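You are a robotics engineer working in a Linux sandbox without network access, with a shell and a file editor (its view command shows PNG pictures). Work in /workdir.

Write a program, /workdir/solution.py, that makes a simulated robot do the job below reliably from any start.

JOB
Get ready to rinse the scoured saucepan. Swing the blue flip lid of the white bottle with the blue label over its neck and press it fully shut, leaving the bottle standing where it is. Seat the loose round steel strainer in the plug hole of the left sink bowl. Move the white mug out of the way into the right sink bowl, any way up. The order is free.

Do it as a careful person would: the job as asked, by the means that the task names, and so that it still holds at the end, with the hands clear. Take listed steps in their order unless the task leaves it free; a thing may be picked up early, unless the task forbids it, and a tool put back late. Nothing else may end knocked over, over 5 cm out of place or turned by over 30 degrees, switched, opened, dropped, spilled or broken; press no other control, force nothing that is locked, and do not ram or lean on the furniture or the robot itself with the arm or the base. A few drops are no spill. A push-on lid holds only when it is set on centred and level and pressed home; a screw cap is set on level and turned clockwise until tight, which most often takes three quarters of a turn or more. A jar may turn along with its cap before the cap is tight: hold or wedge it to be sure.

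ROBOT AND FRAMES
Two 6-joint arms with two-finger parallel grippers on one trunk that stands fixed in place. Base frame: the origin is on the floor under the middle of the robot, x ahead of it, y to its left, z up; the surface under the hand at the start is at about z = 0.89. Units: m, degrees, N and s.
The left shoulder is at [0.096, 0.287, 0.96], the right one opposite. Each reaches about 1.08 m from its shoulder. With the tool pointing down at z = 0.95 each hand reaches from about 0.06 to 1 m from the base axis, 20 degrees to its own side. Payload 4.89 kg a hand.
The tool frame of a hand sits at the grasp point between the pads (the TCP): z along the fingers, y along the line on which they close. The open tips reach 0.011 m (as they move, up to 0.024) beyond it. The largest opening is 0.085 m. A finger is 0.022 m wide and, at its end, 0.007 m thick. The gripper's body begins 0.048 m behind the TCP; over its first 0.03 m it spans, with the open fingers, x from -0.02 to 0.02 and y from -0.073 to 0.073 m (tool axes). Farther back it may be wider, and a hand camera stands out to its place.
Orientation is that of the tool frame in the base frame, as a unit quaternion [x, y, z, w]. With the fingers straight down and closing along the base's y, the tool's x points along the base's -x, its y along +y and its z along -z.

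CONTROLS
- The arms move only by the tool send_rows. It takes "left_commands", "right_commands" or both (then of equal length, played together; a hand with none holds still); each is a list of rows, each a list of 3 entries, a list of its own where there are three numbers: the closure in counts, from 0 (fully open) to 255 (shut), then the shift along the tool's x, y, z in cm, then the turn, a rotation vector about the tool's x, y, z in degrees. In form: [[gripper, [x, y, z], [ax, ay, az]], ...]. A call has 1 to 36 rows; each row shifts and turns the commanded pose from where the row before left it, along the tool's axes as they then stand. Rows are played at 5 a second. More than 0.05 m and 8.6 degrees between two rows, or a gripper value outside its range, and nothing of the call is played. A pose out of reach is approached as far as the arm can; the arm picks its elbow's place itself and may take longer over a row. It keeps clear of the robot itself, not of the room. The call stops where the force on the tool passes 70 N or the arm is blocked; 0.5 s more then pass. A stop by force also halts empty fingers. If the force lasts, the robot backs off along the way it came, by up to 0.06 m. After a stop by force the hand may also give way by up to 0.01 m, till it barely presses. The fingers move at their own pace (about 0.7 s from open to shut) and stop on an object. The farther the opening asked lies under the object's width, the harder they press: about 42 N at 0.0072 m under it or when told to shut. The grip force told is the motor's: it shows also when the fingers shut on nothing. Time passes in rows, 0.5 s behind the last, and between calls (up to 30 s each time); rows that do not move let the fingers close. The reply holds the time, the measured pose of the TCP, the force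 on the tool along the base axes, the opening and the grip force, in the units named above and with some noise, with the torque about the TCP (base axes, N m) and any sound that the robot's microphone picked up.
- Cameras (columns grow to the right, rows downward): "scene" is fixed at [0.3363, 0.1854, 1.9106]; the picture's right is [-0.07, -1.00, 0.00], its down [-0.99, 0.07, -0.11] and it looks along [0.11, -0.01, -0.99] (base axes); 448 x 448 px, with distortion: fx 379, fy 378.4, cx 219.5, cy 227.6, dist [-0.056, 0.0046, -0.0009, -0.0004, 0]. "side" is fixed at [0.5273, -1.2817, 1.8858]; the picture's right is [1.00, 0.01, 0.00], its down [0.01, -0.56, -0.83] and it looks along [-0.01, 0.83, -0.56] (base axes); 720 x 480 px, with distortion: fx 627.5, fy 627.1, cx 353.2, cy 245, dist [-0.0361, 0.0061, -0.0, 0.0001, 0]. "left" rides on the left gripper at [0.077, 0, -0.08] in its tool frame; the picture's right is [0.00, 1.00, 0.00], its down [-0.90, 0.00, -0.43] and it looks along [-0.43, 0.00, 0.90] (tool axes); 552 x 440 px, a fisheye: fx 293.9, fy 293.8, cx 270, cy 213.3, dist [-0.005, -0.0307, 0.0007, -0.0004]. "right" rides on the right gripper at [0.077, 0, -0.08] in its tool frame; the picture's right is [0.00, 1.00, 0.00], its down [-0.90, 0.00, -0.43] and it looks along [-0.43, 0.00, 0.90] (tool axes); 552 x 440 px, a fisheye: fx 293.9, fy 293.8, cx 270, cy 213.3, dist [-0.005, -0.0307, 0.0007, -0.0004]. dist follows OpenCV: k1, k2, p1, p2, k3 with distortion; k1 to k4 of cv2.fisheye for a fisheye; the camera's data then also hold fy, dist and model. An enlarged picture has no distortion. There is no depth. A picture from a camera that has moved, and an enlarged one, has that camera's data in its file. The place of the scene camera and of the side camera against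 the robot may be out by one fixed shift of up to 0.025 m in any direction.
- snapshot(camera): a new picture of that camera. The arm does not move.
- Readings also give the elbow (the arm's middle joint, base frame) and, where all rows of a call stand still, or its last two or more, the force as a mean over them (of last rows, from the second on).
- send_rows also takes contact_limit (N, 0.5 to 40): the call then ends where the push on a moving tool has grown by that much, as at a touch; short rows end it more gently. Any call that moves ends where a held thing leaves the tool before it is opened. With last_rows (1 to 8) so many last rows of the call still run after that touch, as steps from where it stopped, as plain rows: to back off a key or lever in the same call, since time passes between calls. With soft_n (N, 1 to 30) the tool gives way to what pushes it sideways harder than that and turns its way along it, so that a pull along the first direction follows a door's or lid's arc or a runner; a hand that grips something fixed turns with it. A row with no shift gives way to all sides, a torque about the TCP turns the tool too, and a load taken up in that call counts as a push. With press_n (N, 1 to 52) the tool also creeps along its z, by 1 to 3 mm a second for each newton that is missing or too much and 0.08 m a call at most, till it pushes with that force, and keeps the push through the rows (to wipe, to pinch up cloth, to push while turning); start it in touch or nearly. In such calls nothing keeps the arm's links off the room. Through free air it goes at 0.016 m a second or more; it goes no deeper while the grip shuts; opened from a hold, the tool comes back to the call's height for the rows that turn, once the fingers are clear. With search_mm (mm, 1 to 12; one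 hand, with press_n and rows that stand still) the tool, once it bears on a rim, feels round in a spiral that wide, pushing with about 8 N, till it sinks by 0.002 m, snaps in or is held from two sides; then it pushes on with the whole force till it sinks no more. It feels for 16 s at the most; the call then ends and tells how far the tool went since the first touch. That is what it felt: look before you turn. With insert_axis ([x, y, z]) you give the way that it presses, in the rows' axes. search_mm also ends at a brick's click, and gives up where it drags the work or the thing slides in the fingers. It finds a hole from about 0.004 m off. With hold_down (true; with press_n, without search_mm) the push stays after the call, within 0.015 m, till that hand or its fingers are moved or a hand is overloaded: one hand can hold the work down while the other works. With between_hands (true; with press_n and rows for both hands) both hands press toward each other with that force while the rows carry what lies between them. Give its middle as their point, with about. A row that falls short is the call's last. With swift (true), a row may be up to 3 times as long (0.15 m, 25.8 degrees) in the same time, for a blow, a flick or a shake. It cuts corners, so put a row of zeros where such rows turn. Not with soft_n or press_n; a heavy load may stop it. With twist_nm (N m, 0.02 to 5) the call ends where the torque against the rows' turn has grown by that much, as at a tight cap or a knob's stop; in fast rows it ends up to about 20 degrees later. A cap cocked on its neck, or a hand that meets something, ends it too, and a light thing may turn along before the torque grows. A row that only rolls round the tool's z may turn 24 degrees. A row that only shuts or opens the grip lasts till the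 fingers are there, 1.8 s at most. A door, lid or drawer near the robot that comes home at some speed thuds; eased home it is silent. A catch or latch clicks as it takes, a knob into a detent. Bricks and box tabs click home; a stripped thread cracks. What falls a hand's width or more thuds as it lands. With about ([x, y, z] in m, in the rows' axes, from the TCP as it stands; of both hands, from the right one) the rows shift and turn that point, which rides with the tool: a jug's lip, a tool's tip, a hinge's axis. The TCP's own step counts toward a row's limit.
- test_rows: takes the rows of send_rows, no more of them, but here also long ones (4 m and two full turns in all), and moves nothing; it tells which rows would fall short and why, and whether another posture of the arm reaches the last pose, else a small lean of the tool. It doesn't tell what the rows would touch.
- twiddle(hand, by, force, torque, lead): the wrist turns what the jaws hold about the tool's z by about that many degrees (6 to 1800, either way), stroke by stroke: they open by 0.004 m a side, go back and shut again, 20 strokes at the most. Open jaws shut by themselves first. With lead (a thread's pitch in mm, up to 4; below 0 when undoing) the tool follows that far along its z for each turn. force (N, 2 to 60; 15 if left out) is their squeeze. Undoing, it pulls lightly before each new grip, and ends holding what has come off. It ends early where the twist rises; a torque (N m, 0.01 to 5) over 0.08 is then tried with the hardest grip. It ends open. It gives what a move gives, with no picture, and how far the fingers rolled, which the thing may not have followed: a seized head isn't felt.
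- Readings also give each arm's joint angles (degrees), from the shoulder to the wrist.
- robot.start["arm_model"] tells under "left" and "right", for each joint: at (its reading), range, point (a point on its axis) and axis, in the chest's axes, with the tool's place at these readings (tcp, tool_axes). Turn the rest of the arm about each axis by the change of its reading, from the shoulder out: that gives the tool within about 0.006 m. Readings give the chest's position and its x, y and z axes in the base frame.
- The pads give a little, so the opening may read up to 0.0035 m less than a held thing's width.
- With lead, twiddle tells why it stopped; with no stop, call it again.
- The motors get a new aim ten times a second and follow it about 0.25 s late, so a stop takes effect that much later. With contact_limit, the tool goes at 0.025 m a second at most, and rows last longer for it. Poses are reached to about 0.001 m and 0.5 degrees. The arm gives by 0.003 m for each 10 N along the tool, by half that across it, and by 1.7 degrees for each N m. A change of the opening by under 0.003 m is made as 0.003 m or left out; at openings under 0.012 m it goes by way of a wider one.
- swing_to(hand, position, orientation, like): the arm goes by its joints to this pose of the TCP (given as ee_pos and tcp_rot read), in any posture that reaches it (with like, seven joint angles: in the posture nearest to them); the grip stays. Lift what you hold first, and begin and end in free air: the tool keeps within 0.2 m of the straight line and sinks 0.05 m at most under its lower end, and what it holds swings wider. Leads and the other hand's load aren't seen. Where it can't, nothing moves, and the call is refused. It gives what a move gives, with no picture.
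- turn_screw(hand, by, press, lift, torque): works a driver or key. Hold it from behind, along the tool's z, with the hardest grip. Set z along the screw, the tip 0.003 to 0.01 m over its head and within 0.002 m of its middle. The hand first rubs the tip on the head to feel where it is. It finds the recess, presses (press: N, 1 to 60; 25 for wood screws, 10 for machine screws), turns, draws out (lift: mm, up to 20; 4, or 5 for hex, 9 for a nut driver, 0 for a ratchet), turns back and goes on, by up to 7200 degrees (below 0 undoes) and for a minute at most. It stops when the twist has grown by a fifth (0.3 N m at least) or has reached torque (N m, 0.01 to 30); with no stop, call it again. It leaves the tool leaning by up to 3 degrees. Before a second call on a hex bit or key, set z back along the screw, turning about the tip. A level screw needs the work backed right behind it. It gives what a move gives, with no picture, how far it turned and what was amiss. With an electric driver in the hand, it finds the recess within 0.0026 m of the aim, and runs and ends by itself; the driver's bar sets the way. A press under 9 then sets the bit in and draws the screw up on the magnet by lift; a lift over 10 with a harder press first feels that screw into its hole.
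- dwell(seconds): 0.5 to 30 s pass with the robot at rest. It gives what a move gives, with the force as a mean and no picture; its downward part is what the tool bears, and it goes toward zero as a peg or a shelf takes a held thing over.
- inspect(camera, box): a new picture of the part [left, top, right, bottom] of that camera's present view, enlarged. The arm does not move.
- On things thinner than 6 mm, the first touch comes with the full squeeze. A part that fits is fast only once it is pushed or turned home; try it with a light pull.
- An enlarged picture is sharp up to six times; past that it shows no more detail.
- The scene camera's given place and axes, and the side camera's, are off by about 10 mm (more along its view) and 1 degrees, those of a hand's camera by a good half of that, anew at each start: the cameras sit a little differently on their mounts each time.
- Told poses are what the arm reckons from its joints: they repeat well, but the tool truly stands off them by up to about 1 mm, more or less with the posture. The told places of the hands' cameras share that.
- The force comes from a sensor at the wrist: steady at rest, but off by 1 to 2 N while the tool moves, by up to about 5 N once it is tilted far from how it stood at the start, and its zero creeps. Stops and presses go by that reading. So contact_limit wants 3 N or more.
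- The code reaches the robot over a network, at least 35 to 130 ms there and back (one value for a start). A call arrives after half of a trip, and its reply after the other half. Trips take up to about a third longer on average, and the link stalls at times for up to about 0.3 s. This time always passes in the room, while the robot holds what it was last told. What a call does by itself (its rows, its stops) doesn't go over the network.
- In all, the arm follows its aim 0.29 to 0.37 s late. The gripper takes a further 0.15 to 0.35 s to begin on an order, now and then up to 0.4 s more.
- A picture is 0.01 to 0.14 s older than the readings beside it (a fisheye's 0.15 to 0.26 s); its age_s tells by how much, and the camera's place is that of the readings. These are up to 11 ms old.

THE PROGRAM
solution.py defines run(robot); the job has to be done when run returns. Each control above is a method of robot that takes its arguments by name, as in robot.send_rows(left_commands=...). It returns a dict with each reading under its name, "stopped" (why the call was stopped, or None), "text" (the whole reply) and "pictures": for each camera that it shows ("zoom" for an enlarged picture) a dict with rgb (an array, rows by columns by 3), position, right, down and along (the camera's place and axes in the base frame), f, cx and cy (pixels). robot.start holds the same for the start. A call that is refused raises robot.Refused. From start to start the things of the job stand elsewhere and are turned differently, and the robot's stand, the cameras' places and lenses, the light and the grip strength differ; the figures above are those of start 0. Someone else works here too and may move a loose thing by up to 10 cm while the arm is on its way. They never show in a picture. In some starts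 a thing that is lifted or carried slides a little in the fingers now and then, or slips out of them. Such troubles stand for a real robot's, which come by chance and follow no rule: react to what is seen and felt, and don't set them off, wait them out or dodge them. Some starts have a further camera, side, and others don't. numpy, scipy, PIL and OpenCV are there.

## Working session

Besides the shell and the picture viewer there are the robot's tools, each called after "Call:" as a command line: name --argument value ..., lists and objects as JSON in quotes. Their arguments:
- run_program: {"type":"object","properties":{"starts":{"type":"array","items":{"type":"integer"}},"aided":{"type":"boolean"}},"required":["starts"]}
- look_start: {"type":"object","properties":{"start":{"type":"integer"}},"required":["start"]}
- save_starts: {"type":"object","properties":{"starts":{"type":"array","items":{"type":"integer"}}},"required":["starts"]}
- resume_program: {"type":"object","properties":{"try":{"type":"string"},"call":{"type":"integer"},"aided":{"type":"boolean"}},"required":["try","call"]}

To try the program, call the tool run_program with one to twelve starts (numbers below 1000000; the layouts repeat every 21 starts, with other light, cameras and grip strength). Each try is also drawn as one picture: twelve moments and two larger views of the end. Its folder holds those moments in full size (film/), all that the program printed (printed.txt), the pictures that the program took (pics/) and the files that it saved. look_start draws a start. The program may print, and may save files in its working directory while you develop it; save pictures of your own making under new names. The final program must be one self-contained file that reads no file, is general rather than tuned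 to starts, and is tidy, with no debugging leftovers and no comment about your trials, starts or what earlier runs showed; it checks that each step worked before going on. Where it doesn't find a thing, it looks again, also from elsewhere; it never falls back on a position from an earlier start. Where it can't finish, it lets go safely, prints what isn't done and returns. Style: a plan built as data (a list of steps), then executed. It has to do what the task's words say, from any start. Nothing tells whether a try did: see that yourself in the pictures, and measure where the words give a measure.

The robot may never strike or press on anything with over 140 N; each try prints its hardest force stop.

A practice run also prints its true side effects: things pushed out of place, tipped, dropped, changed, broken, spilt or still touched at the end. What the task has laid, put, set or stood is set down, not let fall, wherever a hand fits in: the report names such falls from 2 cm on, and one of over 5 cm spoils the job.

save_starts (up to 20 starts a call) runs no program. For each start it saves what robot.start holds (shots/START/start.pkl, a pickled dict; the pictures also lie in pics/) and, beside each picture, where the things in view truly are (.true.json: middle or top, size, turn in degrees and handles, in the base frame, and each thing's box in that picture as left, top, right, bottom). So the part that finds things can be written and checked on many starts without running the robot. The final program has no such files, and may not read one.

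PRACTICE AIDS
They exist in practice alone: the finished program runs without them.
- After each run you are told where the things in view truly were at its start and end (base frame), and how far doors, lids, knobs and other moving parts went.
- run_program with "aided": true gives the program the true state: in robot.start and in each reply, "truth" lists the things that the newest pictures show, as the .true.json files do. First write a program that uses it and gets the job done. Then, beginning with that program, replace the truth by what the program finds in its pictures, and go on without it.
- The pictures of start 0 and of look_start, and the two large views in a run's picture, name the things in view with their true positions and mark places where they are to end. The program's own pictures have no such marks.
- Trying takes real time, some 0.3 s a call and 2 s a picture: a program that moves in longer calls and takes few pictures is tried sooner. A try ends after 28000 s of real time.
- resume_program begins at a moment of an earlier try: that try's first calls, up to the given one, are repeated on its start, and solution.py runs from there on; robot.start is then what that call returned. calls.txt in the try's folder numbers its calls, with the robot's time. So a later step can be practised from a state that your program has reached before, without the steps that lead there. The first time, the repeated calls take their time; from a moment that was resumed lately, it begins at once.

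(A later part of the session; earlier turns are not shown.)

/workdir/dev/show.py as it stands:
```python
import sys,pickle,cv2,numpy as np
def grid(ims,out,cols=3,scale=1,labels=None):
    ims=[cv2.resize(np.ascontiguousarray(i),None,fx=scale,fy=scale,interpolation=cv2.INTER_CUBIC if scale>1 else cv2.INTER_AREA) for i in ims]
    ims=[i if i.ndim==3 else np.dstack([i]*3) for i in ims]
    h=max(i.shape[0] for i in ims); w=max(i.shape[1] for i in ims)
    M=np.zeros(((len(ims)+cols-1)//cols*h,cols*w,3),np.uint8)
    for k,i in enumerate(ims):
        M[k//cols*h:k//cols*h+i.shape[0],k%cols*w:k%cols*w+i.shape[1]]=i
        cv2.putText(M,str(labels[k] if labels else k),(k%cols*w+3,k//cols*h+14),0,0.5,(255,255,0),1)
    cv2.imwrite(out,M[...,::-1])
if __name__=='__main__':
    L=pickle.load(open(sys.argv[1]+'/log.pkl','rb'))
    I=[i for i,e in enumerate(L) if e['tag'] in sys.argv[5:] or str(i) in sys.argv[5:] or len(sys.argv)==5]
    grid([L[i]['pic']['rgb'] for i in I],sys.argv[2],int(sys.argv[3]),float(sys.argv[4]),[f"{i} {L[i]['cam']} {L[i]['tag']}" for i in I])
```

Call:
run_program --starts '[9,13,14,17,21,22]' --aided true

```text
start 9: the program ran to its end; ended at 69 s after 53 calls; force stops 0; side effects: none; picture: runs/012_start9/film.png
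truly, at the start (base frame, m): cream cleaner flip lid middle [0.673, 0.02, 0.995], turned to 120.0 degrees (shut 0.0, open 150.0); sink strainer middle [0.325, 0.318, 0.91], turned -90.0 degrees; left plug hole top [0.584, 0.385, 0.749], turned -90.0 degrees; mug middle [0.51, 0.258, 0.813], turned 102.0 degrees; right sink bowl top [0.594, -0.051, 0.773], turned -90.0 degrees; tap spout middle [0.691, 0.194, 0.954], turned to 0.0 degrees (shut 0.0, open 113.0); tap lever middle [0.721, 0.12, 0.988], turned to -0.0 degrees (shut 0.0, open 24.0); saucepan middle [0.588, 0.322, 0.818], turned 134.0 degrees; tap heat control middle [0.733, 0.131, 0.963], turned to 45.0 degrees (shut 45.0, open -45.0); drinking glass middle [0.665, 0.419, 0.829], turned -90.0 degrees; sponge middle [0.5, -0.345, 0.916]
truly, at the end (base frame, m): cream cleaner flip lid middle [0.673, 0.02, 0.995], turned to 120.0 degrees (shut 0.0, open 150.0); sink strainer middle [0.325, 0.318, 0.91], turned -90.0 degrees; left plug hole top [0.584, 0.385, 0.749], turned -90.0 degrees; mug middle [0.51, 0.258, 0.813], turned 102.0 degrees; right sink bowl top [0.594, -0.051, 0.773], turned -90.0 degrees; saucepan middle [0.588, 0.322, 0.818], turned 134.0 degrees; sponge middle [0.5, -0.345, 0.916]; drinking glass middle [0.665, 0.419, 0.829], turned -90.0 degrees; tap spout middle [0.691, 0.194, 0.954], turned to 0.0 degrees (shut 0.0, open 113.0); dishwasher program dial middle [0.305, -0.61, 0.777], turned to 0.0 degrees (shut 0.0, open 240.0); steel scourer middle [0.613, -0.344, 0.915]; tap lever middle [0.721, 0.12, 0.988], turned to -0.0 degrees (shut 0.0, open 24.0); tap heat control middle [0.733, 0.131, 0.963], turned to 45.0 degrees (shut 45.0, open -45.0); washing-up liquid middle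 [0.715, -0.345, 1.012], turned -15.0 degrees
truly, parts that move: cream cleaner flip lid turns from 0 (shut) to 150 (open) degrees: 120 at the start, 120 to 120 on the way, 120 at the end; tap spout turns from 0 (shut) to 113 (open) degrees: 0 at the start, 0 to 0 on the way, 0 at the end; tap lever turns from 0 (shut) to 24 (open) degrees: -0 at the start, -0 to -0 on the way, -0 at the end; tap heat control turns from 45 (shut) to -45 (open) degrees: 45 at the start, 45 to 45 on the way, 45 at the end; soap pump slides from 0 (shut) to 13 (open) mm: -0 at the start, -0 to -0 on the way, -0 at the end; lamp switch turns from -8 (shut) to 8 (open) degrees: 8 at the start, 8 to 8 on the way, 8 at the end; dishwasher program dial turns from 0 (shut) to 240 (open) degrees: 0 at the start, 0 to 0 on the way, 0 at the end
   SHORT [ 0.033  0.024 -0.   ]

start 13: the program ran to its end; ended at 69 s after 53 calls; force stops 0; side effects: none; picture: runs/012_start13/film.png
truly, at the start (base frame, m): cream cleaner flip lid middle [0.673, 0.02, 0.995], turned to 120.0 degrees (shut 0.0, open 150.0); sink strainer middle [0.325, 0.318, 0.91], turned -90.0 degrees; mug middle [0.51, 0.258, 0.813], turned 102.0 degrees; right sink bowl top [0.594, -0.051, 0.773], turned -90.0 degrees; sponge middle [0.5, -0.345, 0.916]; steel scourer middle [0.613, -0.344, 0.915]; dish rack middle [0.728, -0.64, 0.966], turned -90.0 degrees; washing-up liquid middle [0.715, -0.345, 1.012], turned -15.0 degrees; drip tray middle [0.728, -0.64, 0.906], turned -90.0 degrees; tap spout middle [0.691, 0.194, 0.954], turned to 0.0 degrees (shut 0.0, open 113.0); tap lever middle [0.721, 0.12, 0.988], turned to -0.0 degrees (shut 0.0, open 24.0); tap heat control middle [0.733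, 0.131, 0.963], turned to 45.0 degrees (shut 45.0, open -45.0)
truly, at the end (base frame, m): cream cleaner flip lid middle [0.673, 0.02, 0.995], turned to 120.0 degrees (shut 0.0, open 150.0); sink strainer middle [0.325, 0.318, 0.91], turned -90.0 degrees; left plug hole top [0.584, 0.385, 0.749], turned -90.0 degrees; mug middle [0.51, 0.258, 0.813], turned 102.0 degrees; right sink bowl top [0.594, -0.051, 0.773], turned -90.0 degrees; saucepan middle [0.588, 0.322, 0.818], turned 134.0 degrees; sponge middle [0.5, -0.345, 0.916]; drinking glass middle [0.665, 0.419, 0.829], turned -90.0 degrees; tap spout middle [0.691, 0.194, 0.954], turned to 0.0 degrees (shut 0.0, open 113.0); dishwasher program dial middle [0.305, -0.61, 0.777], turned to 0.0 degrees (shut 0.0, open 240.0); steel scourer middle [0.613, -0.344, 0.915]; tap lever middle [0.721, 0.12, 0.988], turned to -0.0 degrees (shut 0.0, open 24.0); tap heat control middle [0.733, 0.131, 0.963], turned to 45.0 degrees (shut 45.0, open -45.0); washing-up liquid middle [0.715, -0.345, 1.012], turned -15.0 degrees
truly, parts that move: cream cleaner flip lid turns from 0 (shut) to 150 (open) degrees: 120 at the start, 120 to 120 on the way, 120 at the end; tap spout turns from 0 (shut) to 113 (open) degrees: 0 at the start, 0 to 0 on the way, 0 at the end; tap lever turns from 0 (shut) to 24 (open) degrees: -0 at the start, -0 to -0 on the way, -0 at the end; tap heat control turns from 45 (shut) to -45 (open) degrees: 45 at the start, 45 to 45 on the way, 45 at the end; soap pump slides from 0 (shut) to 13 (open) mm: -0 at the start, -0 to -0 on the way, -0 at the end; lamp switch turns from -8 (shut) to 8 (open) degrees: 8 at the start, 8 to 8 on the way, 8 at the end; dishwasher program dial turns from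 0 (shut) to 240 (open) degrees: 0 at the start, 0 to 0 on the way, 0 at the end
   SHORT [0.032 0.025 0.   ]

start 14: the program ran to its end; ended at 74 s after 53 calls; force stops 0; side effects: none; picture: runs/012_start14/film.png
truly, at the start (base frame, m): cream cleaner flip lid middle [0.623, 0.07, 0.995], turned to 120.0 degrees (shut 0.0, open 150.0); sink strainer middle [0.275, 0.368, 0.91], turned -90.0 degrees; mug middle [0.46, 0.308, 0.813], turned 102.0 degrees; right sink bowl top [0.544, -0.001, 0.773], turned -90.0 degrees; sponge middle [0.45, -0.295, 0.916]; tap spout middle [0.641, 0.244, 0.954], turned to 0.0 degrees (shut 0.0, open 113.0); cream cleaner middle [0.59, 0.07, 0.876], turned -90.0 degrees; tap lever middle [0.671, 0.17, 0.988], turned to -0.0 degrees (shut 0.0, open 24.0); steel scourer middle [0.563, -0.294, 0.915]; washing-up liquid middle [0.665, -0.295, 1.012], turned -15.0 degrees; tap heat control middle [0.683, 0.181, 0.963], turned to 45.0 degrees (shut 45.0, open -45.0); soap pump middle [0.751, -0.125, 0.976], slid to -0.0 (shut 0.0, open 0.013)
truly, at the end (base frame, m): cream cleaner flip lid middle [0.623, 0.07, 0.995], turned to 120.0 degrees (shut 0.0, open 150.0); sink strainer middle [0.275, 0.368, 0.91], turned -90.0 degrees; left plug hole top [0.534, 0.435, 0.749], turned -90.0 degrees; mug middle [0.46, 0.308, 0.813], turned 102.0 degrees; right sink bowl top [0.544, -0.001, 0.773], turned -90.0 degrees; saucepan middle [0.538, 0.372, 0.818], turned 134.0 degrees; sponge middle [0.45, -0.295, 0.916]; drinking glass middle [0.615, 0.469, 0.829], turned -90.0 degrees; tap spout middle [0.641, 0.244, 0.954], turned to 0.0 degrees (shut 0.0, open 113.0); steel scourer middle [0.563, -0.294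, 0.915]; dish rack middle [0.678, -0.59, 0.966], turned -90.0 degrees; washing-up liquid middle [0.665, -0.295, 1.012], turned -15.0 degrees; tap lever middle [0.671, 0.17, 0.988], turned to -0.0 degrees (shut 0.0, open 24.0); drip tray middle [0.678, -0.59, 0.906], turned -90.0 degrees; tap heat control middle [0.683, 0.181, 0.963], turned to 45.0 degrees (shut 45.0, open -45.0)
truly, parts that move: cream cleaner flip lid turns from 0 (shut) to 150 (open) degrees: 120 at the start, 120 to 120 on the way, 120 at the end; tap spout turns from 0 (shut) to 113 (open) degrees: 0 at the start, 0 to 0 on the way, 0 at the end; tap lever turns from 0 (shut) to 24 (open) degrees: -0 at the start, -0 to -0 on the way, -0 at the end; tap heat control turns from 45 (shut) to -45 (open) degrees: 45 at the start, 45 to 45 on the way, 45 at the end; soap pump slides from 0 (shut) to 13 (open) mm: -0 at the start, -0 to -0 on the way, -0 at the end
   SHORT [0.03  0.024 0.   ]

start 17: the program ran to its end; ended at 73 s after 53 calls; force stops 0; side effects: none; picture: runs/012_start17/film.png
truly, at the start (base frame, m): cream cleaner flip lid middle [0.673, 0.02, 0.995], turned to 120.0 degrees (shut 0.0, open 150.0); sink strainer middle [0.325, 0.318, 0.91], turned -90.0 degrees; left plug hole top [0.584, 0.385, 0.749], turned -90.0 degrees; mug middle [0.51, 0.258, 0.813], turned 102.0 degrees; right sink bowl top [0.594, -0.051, 0.773], turned -90.0 degrees; tap lever middle [0.721, 0.12, 0.988], turned to -0.0 degrees (shut 0.0, open 24.0); cream cleaner middle [0.64, 0.02, 0.876], turned -90.0 degrees; sponge middle [0.5, -0.345, 0.916]; soap pump middle [0.801, -0.175, 0.976], slid to -0.0 (shut 0.0, open 0.013); tap heat control middle [0.733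, 0.131, 0.963], turned to 45.0 degrees (shut 45.0, open -45.0); steel scourer middle [0.613, -0.344, 0.915]; washing-up liquid middle [0.715, -0.345, 1.012], turned -15.0 degrees; tap spout middle [0.691, 0.194, 0.954], turned to 0.0 degrees (shut 0.0, open 113.0)
truly, at the end (base frame, m): cream cleaner flip lid middle [0.673, 0.02, 0.995], turned to 120.0 degrees (shut 0.0, open 150.0); sink strainer middle [0.325, 0.318, 0.91], turned -90.0 degrees; left plug hole top [0.584, 0.385, 0.749], turned -90.0 degrees; mug middle [0.51, 0.258, 0.813], turned 102.0 degrees; right sink bowl top [0.594, -0.051, 0.773], turned -90.0 degrees; saucepan middle [0.588, 0.322, 0.818], turned 134.0 degrees; sponge middle [0.5, -0.345, 0.916]; drinking glass middle [0.665, 0.419, 0.829], turned -90.0 degrees; lamp switch middle [0.1, 0.595, 1.03], turned to 8.0 degrees (shut -8.0, open 8.0); tap spout middle [0.691, 0.194, 0.954], turned to 0.0 degrees (shut 0.0, open 113.0); dishwasher program dial middle [0.305, -0.61, 0.777], turned to 0.0 degrees (shut 0.0, open 240.0); steel scourer middle [0.613, -0.344, 0.915]; tap lever middle [0.721, 0.12, 0.988], turned to -0.0 degrees (shut 0.0, open 24.0); tap heat control middle [0.733, 0.131, 0.963], turned to 45.0 degrees (shut 45.0, open -45.0); washing-up liquid middle [0.715, -0.345, 1.012], turned -15.0 degrees
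truly, parts that move: cream cleaner flip lid turns from 0 (shut) to 150 (open) degrees: 120 at the start, 120 to 120 on the way, 120 at the end; tap lever turns from 0 (shut) to 24 (open) degrees: -0 at the start, -0 to -0 on the way, -0 at the end; soap pump slides from 0 (shut) to 13 (open) mm: -0 at the start, -0 to -0 on the way, -0 at the end; tap heat control turns from 45 (shut) to -45 (open) degrees: 45 at the start, 45 to 45 on the way, 45 at the end; tap spout turns from 0 (shut) to 113 (open) degrees: 0 at the start, 0 to 0 on the way, 0 at the end; lamp switch turns from -8 (shut) to 8 (open) degrees: 8 at the start, 8 to 8 on the way, 8 at the end; dishwasher program dial turns from 0 (shut) to 240 (open) degrees: 0 at the start, 0 to 0 on the way, 0 at the end
   SHORT [ 0.033  0.025 -0.001]

start 21: the program ran to its end; ended at 73 s after 53 calls; force stops 0; side effects: none; picture: runs/012_start21/film.png
truly, at the start (base frame, m): cream cleaner flip lid middle [0.673, 0.02, 0.995], turned to 120.0 degrees (shut 0.0, open 150.0); sink strainer middle [0.329, 0.373, 0.91], turned -173.0 degrees; left plug hole top [0.584, 0.385, 0.749], turned -90.0 degrees; mug middle [0.51, 0.258, 0.813], turned 102.0 degrees; right sink bowl top [0.594, -0.051, 0.773], turned -90.0 degrees; tap spout middle [0.691, 0.194, 0.954], turned to 0.0 degrees (shut 0.0, open 113.0); sponge middle [0.5, -0.345, 0.916]; cream cleaner middle [0.64, 0.02, 0.876], turned -90.0 degrees; tap lever middle [0.721, 0.12, 0.988], turned to -0.0 degrees (shut 0.0, open 24.0); saucepan middle [0.588, 0.322, 0.818], turned 134.0 degrees; steel scourer middle [0.613, -0.344, 0.915]; soap pump middle [0.801, -0.175, 0.976], slid to -0.0 (shut 0.0, open 0.013);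 drinking glass middle [0.665, 0.419, 0.829], turned -90.0 degrees; washing-up liquid middle [0.715, -0.345, 1.012], turned -15.0 degrees; tap heat control middle [0.733, 0.131, 0.963], turned to 45.0 degrees (shut 45.0, open -45.0)
truly, at the end (base frame, m): cream cleaner flip lid middle [0.673, 0.02, 0.995], turned to 120.0 degrees (shut 0.0, open 150.0); sink strainer middle [0.329, 0.373, 0.91], turned -173.0 degrees; left plug hole top [0.584, 0.385, 0.749], turned -90.0 degrees; mug middle [0.51, 0.258, 0.813], turned 102.0 degrees; right sink bowl top [0.594, -0.051, 0.773], turned -90.0 degrees; sponge middle [0.5, -0.345, 0.916]; saucepan middle [0.588, 0.322, 0.818], turned 134.0 degrees; drinking glass middle [0.665, 0.419, 0.829], turned -90.0 degrees; dishwasher program dial middle [0.305, -0.61, 0.777], turned to 0.0 degrees (shut 0.0, open 240.0); tap spout middle [0.691, 0.194, 0.954], turned to 0.0 degrees (shut 0.0, open 113.0); steel scourer middle [0.613, -0.344, 0.915]; washing-up liquid middle [0.715, -0.345, 1.012], turned -15.0 degrees
truly, parts that move: cream cleaner flip lid turns from 0 (shut) to 150 (open) degrees: 120 at the start, 120 to 120 on the way, 120 at the end; tap spout turns from 0 (shut) to 113 (open) degrees: 0 at the start, 0 to 0 on the way, 0 at the end; tap lever turns from 0 (shut) to 24 (open) degrees: -0 at the start, -0 to -0 on the way, -0 at the end; soap pump slides from 0 (shut) to 13 (open) mm: -0 at the start, -0 to -0 on the way, -0 at the end; tap heat control turns from 45 (shut) to -45 (open) degrees: 45 at the start, 45 to 45 on the way, 45 at the end; dishwasher program dial turns from 0 (shut) to 240 (open) degrees: 0 at the start, 0 to 0 on the way, 0 at the end
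   SHORT [ 0.032  0.025 -0.   ]

start 22: the program ran to its end; ended at 69 s after 53 calls; force stops 0; side effects: none; picture: runs/012_start22/film.png
truly, at the start (base frame, m): cream cleaner flip lid middle [0.623, 0.02, 0.995], turned to 120.0 degrees (shut 0.0, open 150.0); sink strainer middle [0.275, 0.244, 0.91], turned -6.0 degrees; left plug hole top [0.534, 0.385, 0.749], turned -90.0 degrees; mug middle [0.46, 0.258, 0.813], turned 102.0 degrees; right sink bowl top [0.544, -0.051, 0.773], turned -90.0 degrees; tap lever middle [0.671, 0.12, 0.988], turned to -0.0 degrees (shut 0.0, open 24.0); cream cleaner middle [0.59, 0.02, 0.876], turned -90.0 degrees; tap spout middle [0.641, 0.194, 0.954], turned to 0.0 degrees (shut 0.0, open 113.0); tap heat control middle [0.683, 0.131, 0.963], turned to 45.0 degrees (shut 45.0, open -45.0); soap pump middle [0.751, -0.175, 0.976], slid to -0.0 (shut 0.0, open 0.013); sponge middle [0.45, -0.345, 0.916]; saucepan middle [0.538, 0.322, 0.818], turned 134.0 degrees; steel scourer middle [0.563, -0.344, 0.915]; washing-up liquid middle [0.665, -0.345, 1.012], turned -15.0 degrees; drinking glass middle [0.615, 0.419, 0.829], turned -90.0 degrees
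truly, at the end (base frame, m): cream cleaner flip lid middle [0.623, 0.02, 0.995], turned to 120.0 degrees (shut 0.0, open 150.0); sink strainer middle [0.275, 0.244, 0.91], turned -6.0 degrees; left plug hole top [0.534, 0.385, 0.749], turned -90.0 degrees; mug middle [0.46, 0.258, 0.813], turned 102.0 degrees; right sink bowl top [0.544, -0.051, 0.773], turned -90.0 degrees; sponge middle [0.45, -0.345, 0.916]; saucepan middle [0.538, 0.322, 0.818], turned 134.0 degrees; tap spout middle [0.641, 0.194, 0.954], turned to 0.0 degrees (shut 0.0, open 113.0); steel scourer middle [0.563, -0.344, 0.915]; drinking glass middle [0.615, 0.419, 0.829], turned -90.0 degrees; tap lever middle [0.671, 0.12, 0.988], turned to -0.0 degrees (shut 0.0, open 24.0); washing-up liquid middle [0.665, -0.345, 1.012], turned -15.0 degrees; tap heat control middle [0.683, 0.131, 0.963], turned to 45.0 degrees (shut 45.0, open -45.0); cream cleaner middle [0.59, 0.02, 0.876], turned -90.0 degrees; lamp switch middle [0.05, 0.595, 1.03], turned to 8.0 degrees (shut -8.0, open 8.0); dish rack middle [0.678, -0.64, 0.966], turned -90.0 degrees
truly, parts that move: cream cleaner flip lid turns from 0 (shut) to 150 (open) degrees: 120 at the start, 120 to 120 on the way, 120 at the end; tap lever turns from 0 (shut) to 24 (open) degrees: -0 at the start, -0 to -0 on the way, -0 at the end; tap spout turns from 0 (shut) to 113 (open) degrees: 0 at the start, 0 to 0 on the way, 0 at the end; tap heat control turns from 45 (shut) to -45 (open) degrees: 45 at the start, 45 to 45 on the way, 45 at the end; soap pump slides from 0 (shut) to 13 (open) mm: -0 at the start, -0 to -0 on the way, -0 at the end; lamp switch turns from -8 (shut) to 8 (open) degrees: 8 at the start, 8 to 8 on the way, 8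 at the end
   SHORT [ 0.035  0.027 -0.   ]
```

```bash
cd /workdir && python3 dev/show.py runs/012_start17 dev/a.png 6 0.6; python3 - <<'E'
import pickle,numpy as np
for e in pickle.load(open('runs/012_start17/log.pkl','rb')): print(e['tag'],e['state']['left_ee_pos'],e['state']['left_joint angles'])
d=pickle.load(open('shots/0/start.pkl','rb'));print(d['arm_model']['left'])
E
```

```text
A [0.4499, 0.1504, 1.1497] [18.3, -5.0, 0.0, 93.8, 88.8, 90.0, 18.2]
C [0.5047, 0.0331, 1.1498] [28.0, 11.3, 0.0, 76.5, 87.6, 90.2, -61.7]
K [0.6295, 0.0626, 1.1095] [20.5, 23.1, 0.0, 66.8, 89.9, 89.7, -69.7]
C [0.4226, -0.1776, 1.1095] [47.8, 27.2, 0.0, 60.9, 88.1, 90.2, -12.4]
K [0.6664, 0.0205, 1.11] [22.6, 31.6, 0.0, 54.1, 85.7, 89.7, 22.7]
C [0.5908, -0.059, 1.1492] [31.5, 30.6, 0.0, 49.7, 80.3, 90.6, 101.3]
K [0.6496, -0.0226, 1.1101] [26.3, 33.3, 0.0, 51.3, 84.8, 89.5, 116.2]
C [0.5641, -0.0889, 1.1094] [34.5, 29.9, 0.0, 56.8, 86.9, 90.1, 175.4]
B [0.5664, 0.216, 1.1201] [7.8, 5.2, 0.0, 87.9, 92.9, 90.1, 108.1]
T [0.4141, 0.2732, 1.12] [2.0, -18.3, 0.0, 108.5, 90.3, 89.9, 111.7]
B [0.5723, 0.2866, 1.1201] [0.1, 3.0, 0.0, 90.1, 92.8, 90.3, 20.4]
B [0.5245, 0.3656, 1.1192] [-10.2, -6.0, 0.0, 99.2, 93.3, 89.6, -55.5]
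B [0.5651, 0.3488, 1.1207] [-7.1, 0.1, 0.0, 93.1, 93.2, 90.2, -126.7]
T [0.3966, 0.3023, 1.1191] [-2.6, -22.2, 0.0, 111.1, 88.8, 90.3, -33.1]
S [0.3452, 0.2806, 0.9998] [0.9, -27.1, 0.0, 131.4, 104.6, 89.8, -88.9]
S [0.3822, 0.3178, 1.0] [-5.7, -23.0, 0.0, 129.2, 106.2, 90.1, -5.8]
S [0.3581, 0.3532, 1.0] [-13.2, -29.0, 0.0, 132.2, 103.0, 90.2, 56.9]
{'at': [-14.96, -10.4, 0.0, 91.35, 80.92, 90.0, -14.97], 'range': [[-170.0, 170.0], [-95.0, 112.0], [0.0, 0.0], [2.0, 164.0], [-66.0, 273.0], [-170.0, 170.0], [-175.0, 175.0]], 'point': [[0.06, 0.42, 0.0], [0.0956, 0.2867, 0.0], [0.0956, 0.2867, 0.0], [-0.0123, 0.3934, 0.418], [0.3617, 0.4934, 0.4797], [0.3945, 0.3707, 0.4797], [0.491, 0.3965, 0.3797]], 'axis': [[0.0, 0.0, -1.0], [-0.2582, 0.9661, 0.0], [0.0, 0.0, 0.0], [-0.2582, 0.9661, 0.0], [0.2582, -0.9661, 0.0], [0.9661, 0.2582, -0.0004], [0.0004, 0.0, 1.0]], 'slides': [False, False, False, False, False, False, False], 'tcp': [0.491, 0.3965, 0.2376], 'tool_axes': [[-1.0, 0.0002, 0.0004], [0.0002, 1.0, 0.0], [-0.0004, 0.0, -1.0]]}
```

View /workdir/dev/a.png

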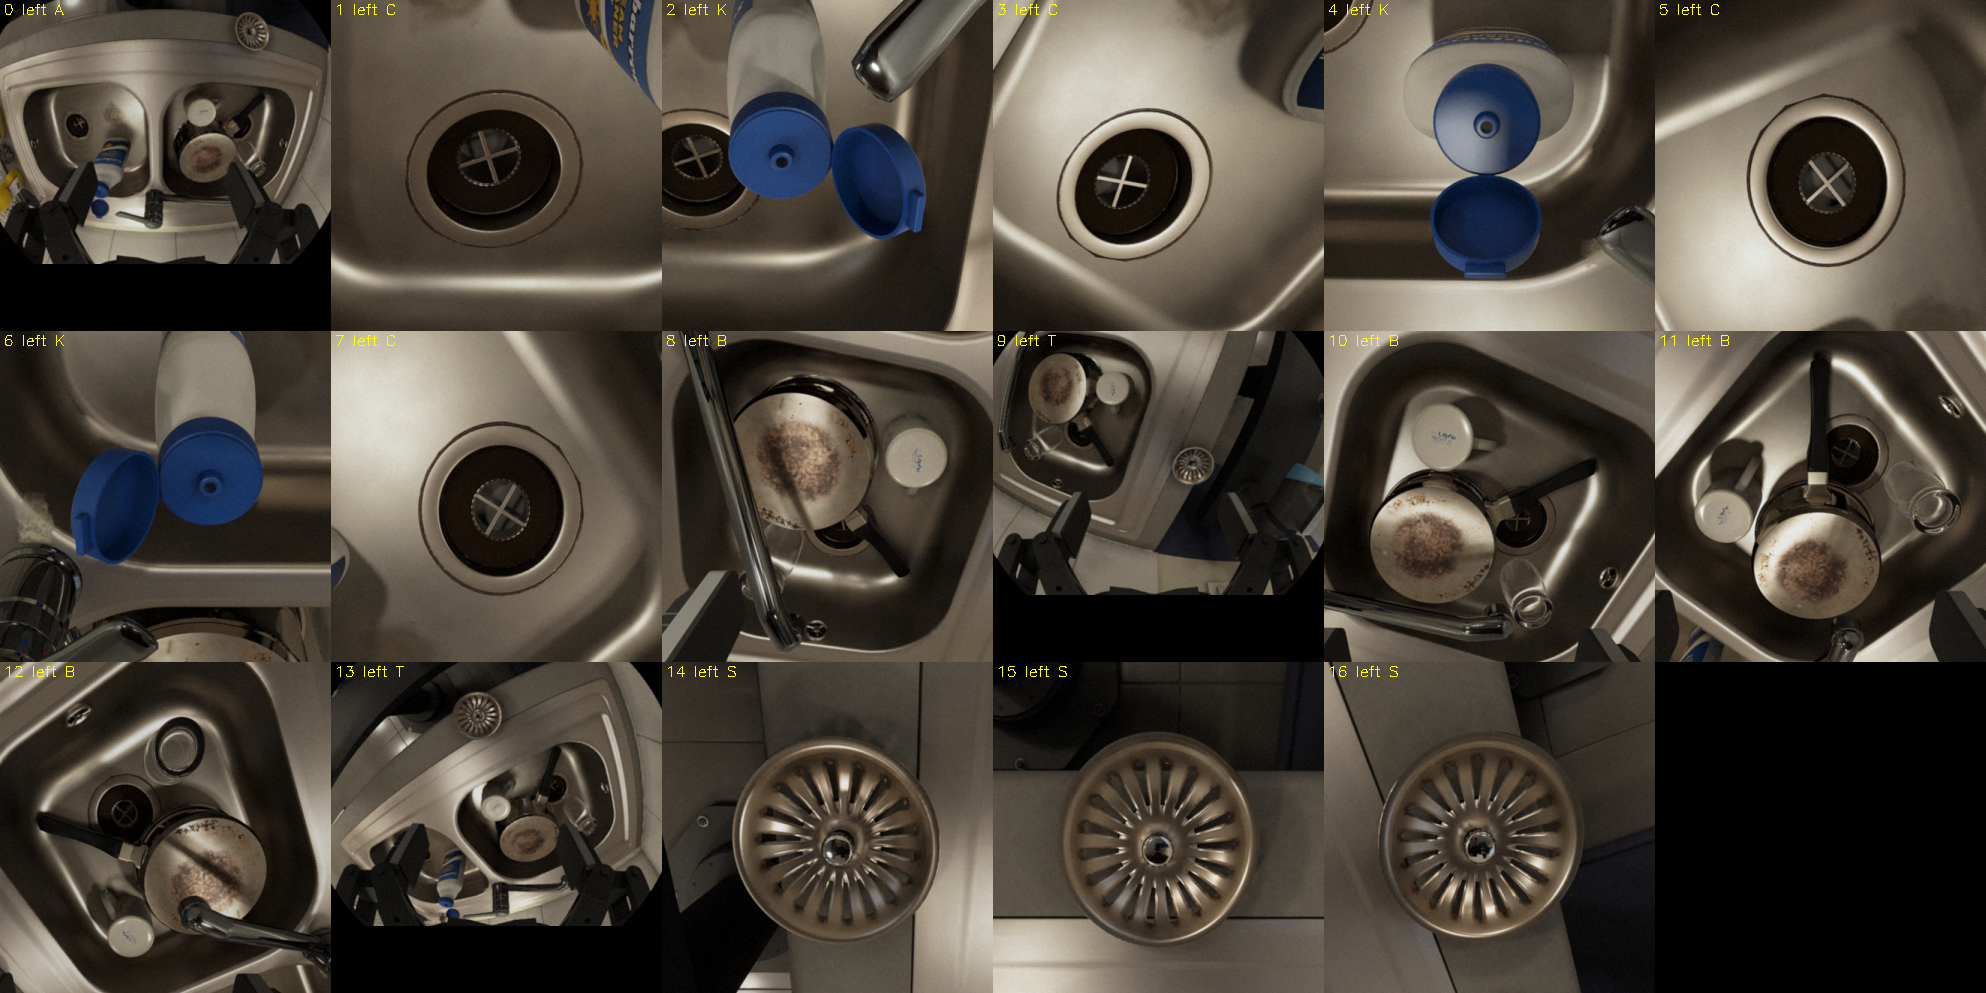

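```bash
cd /workdir && cat > dev/ed.py <<'E'
import sys; sys.path.insert(0,'dev')
from show import *
def edges(rgb,sig=1.3):
    g=cv2.GaussianBlur(rgb.astype(np.float32).mean(2),(0,0),sig); g=np.log(g+25)*1000
    dx,dy=cv2.Sobel(g,cv2.CV_32F,1,0),cv2.Sobel(g,cv2.CV_32F,0,1); m=np.hypot(dx,dy)
    hp=m-cv2.GaussianBlur(m,(0,0),3)
    noise=np.percentile(abs(hp),40)
    e=cv2.Canny(dx.astype(np.int16),dy.astype(np.int16),50,90,L2gradient=True)>0
    print(round(noise,1),end=' ')
    return e,e&(hp>0.15*m)&(hp>15)
ims=[]
for s in(17,13,21):
    L=pickle.load(open(f'runs/012_start{s}/log.pkl','rb'))
    for i in(10,11,12,15):
        rgb=L[i]['pic']['rgb'].copy(); e,f=edges(rgb); rgb[e]=(255,0,0); rgb[f]=(0,255,0); ims.append(rgb)
grid(ims,'dev/a.png',4,0.92)
E
python3 dev/ed.py
```

```text
28.4 31.1 32.2 23.0 14.9 17.5 16.1 11.8 19.7 22.3 21.2 13.9 
```

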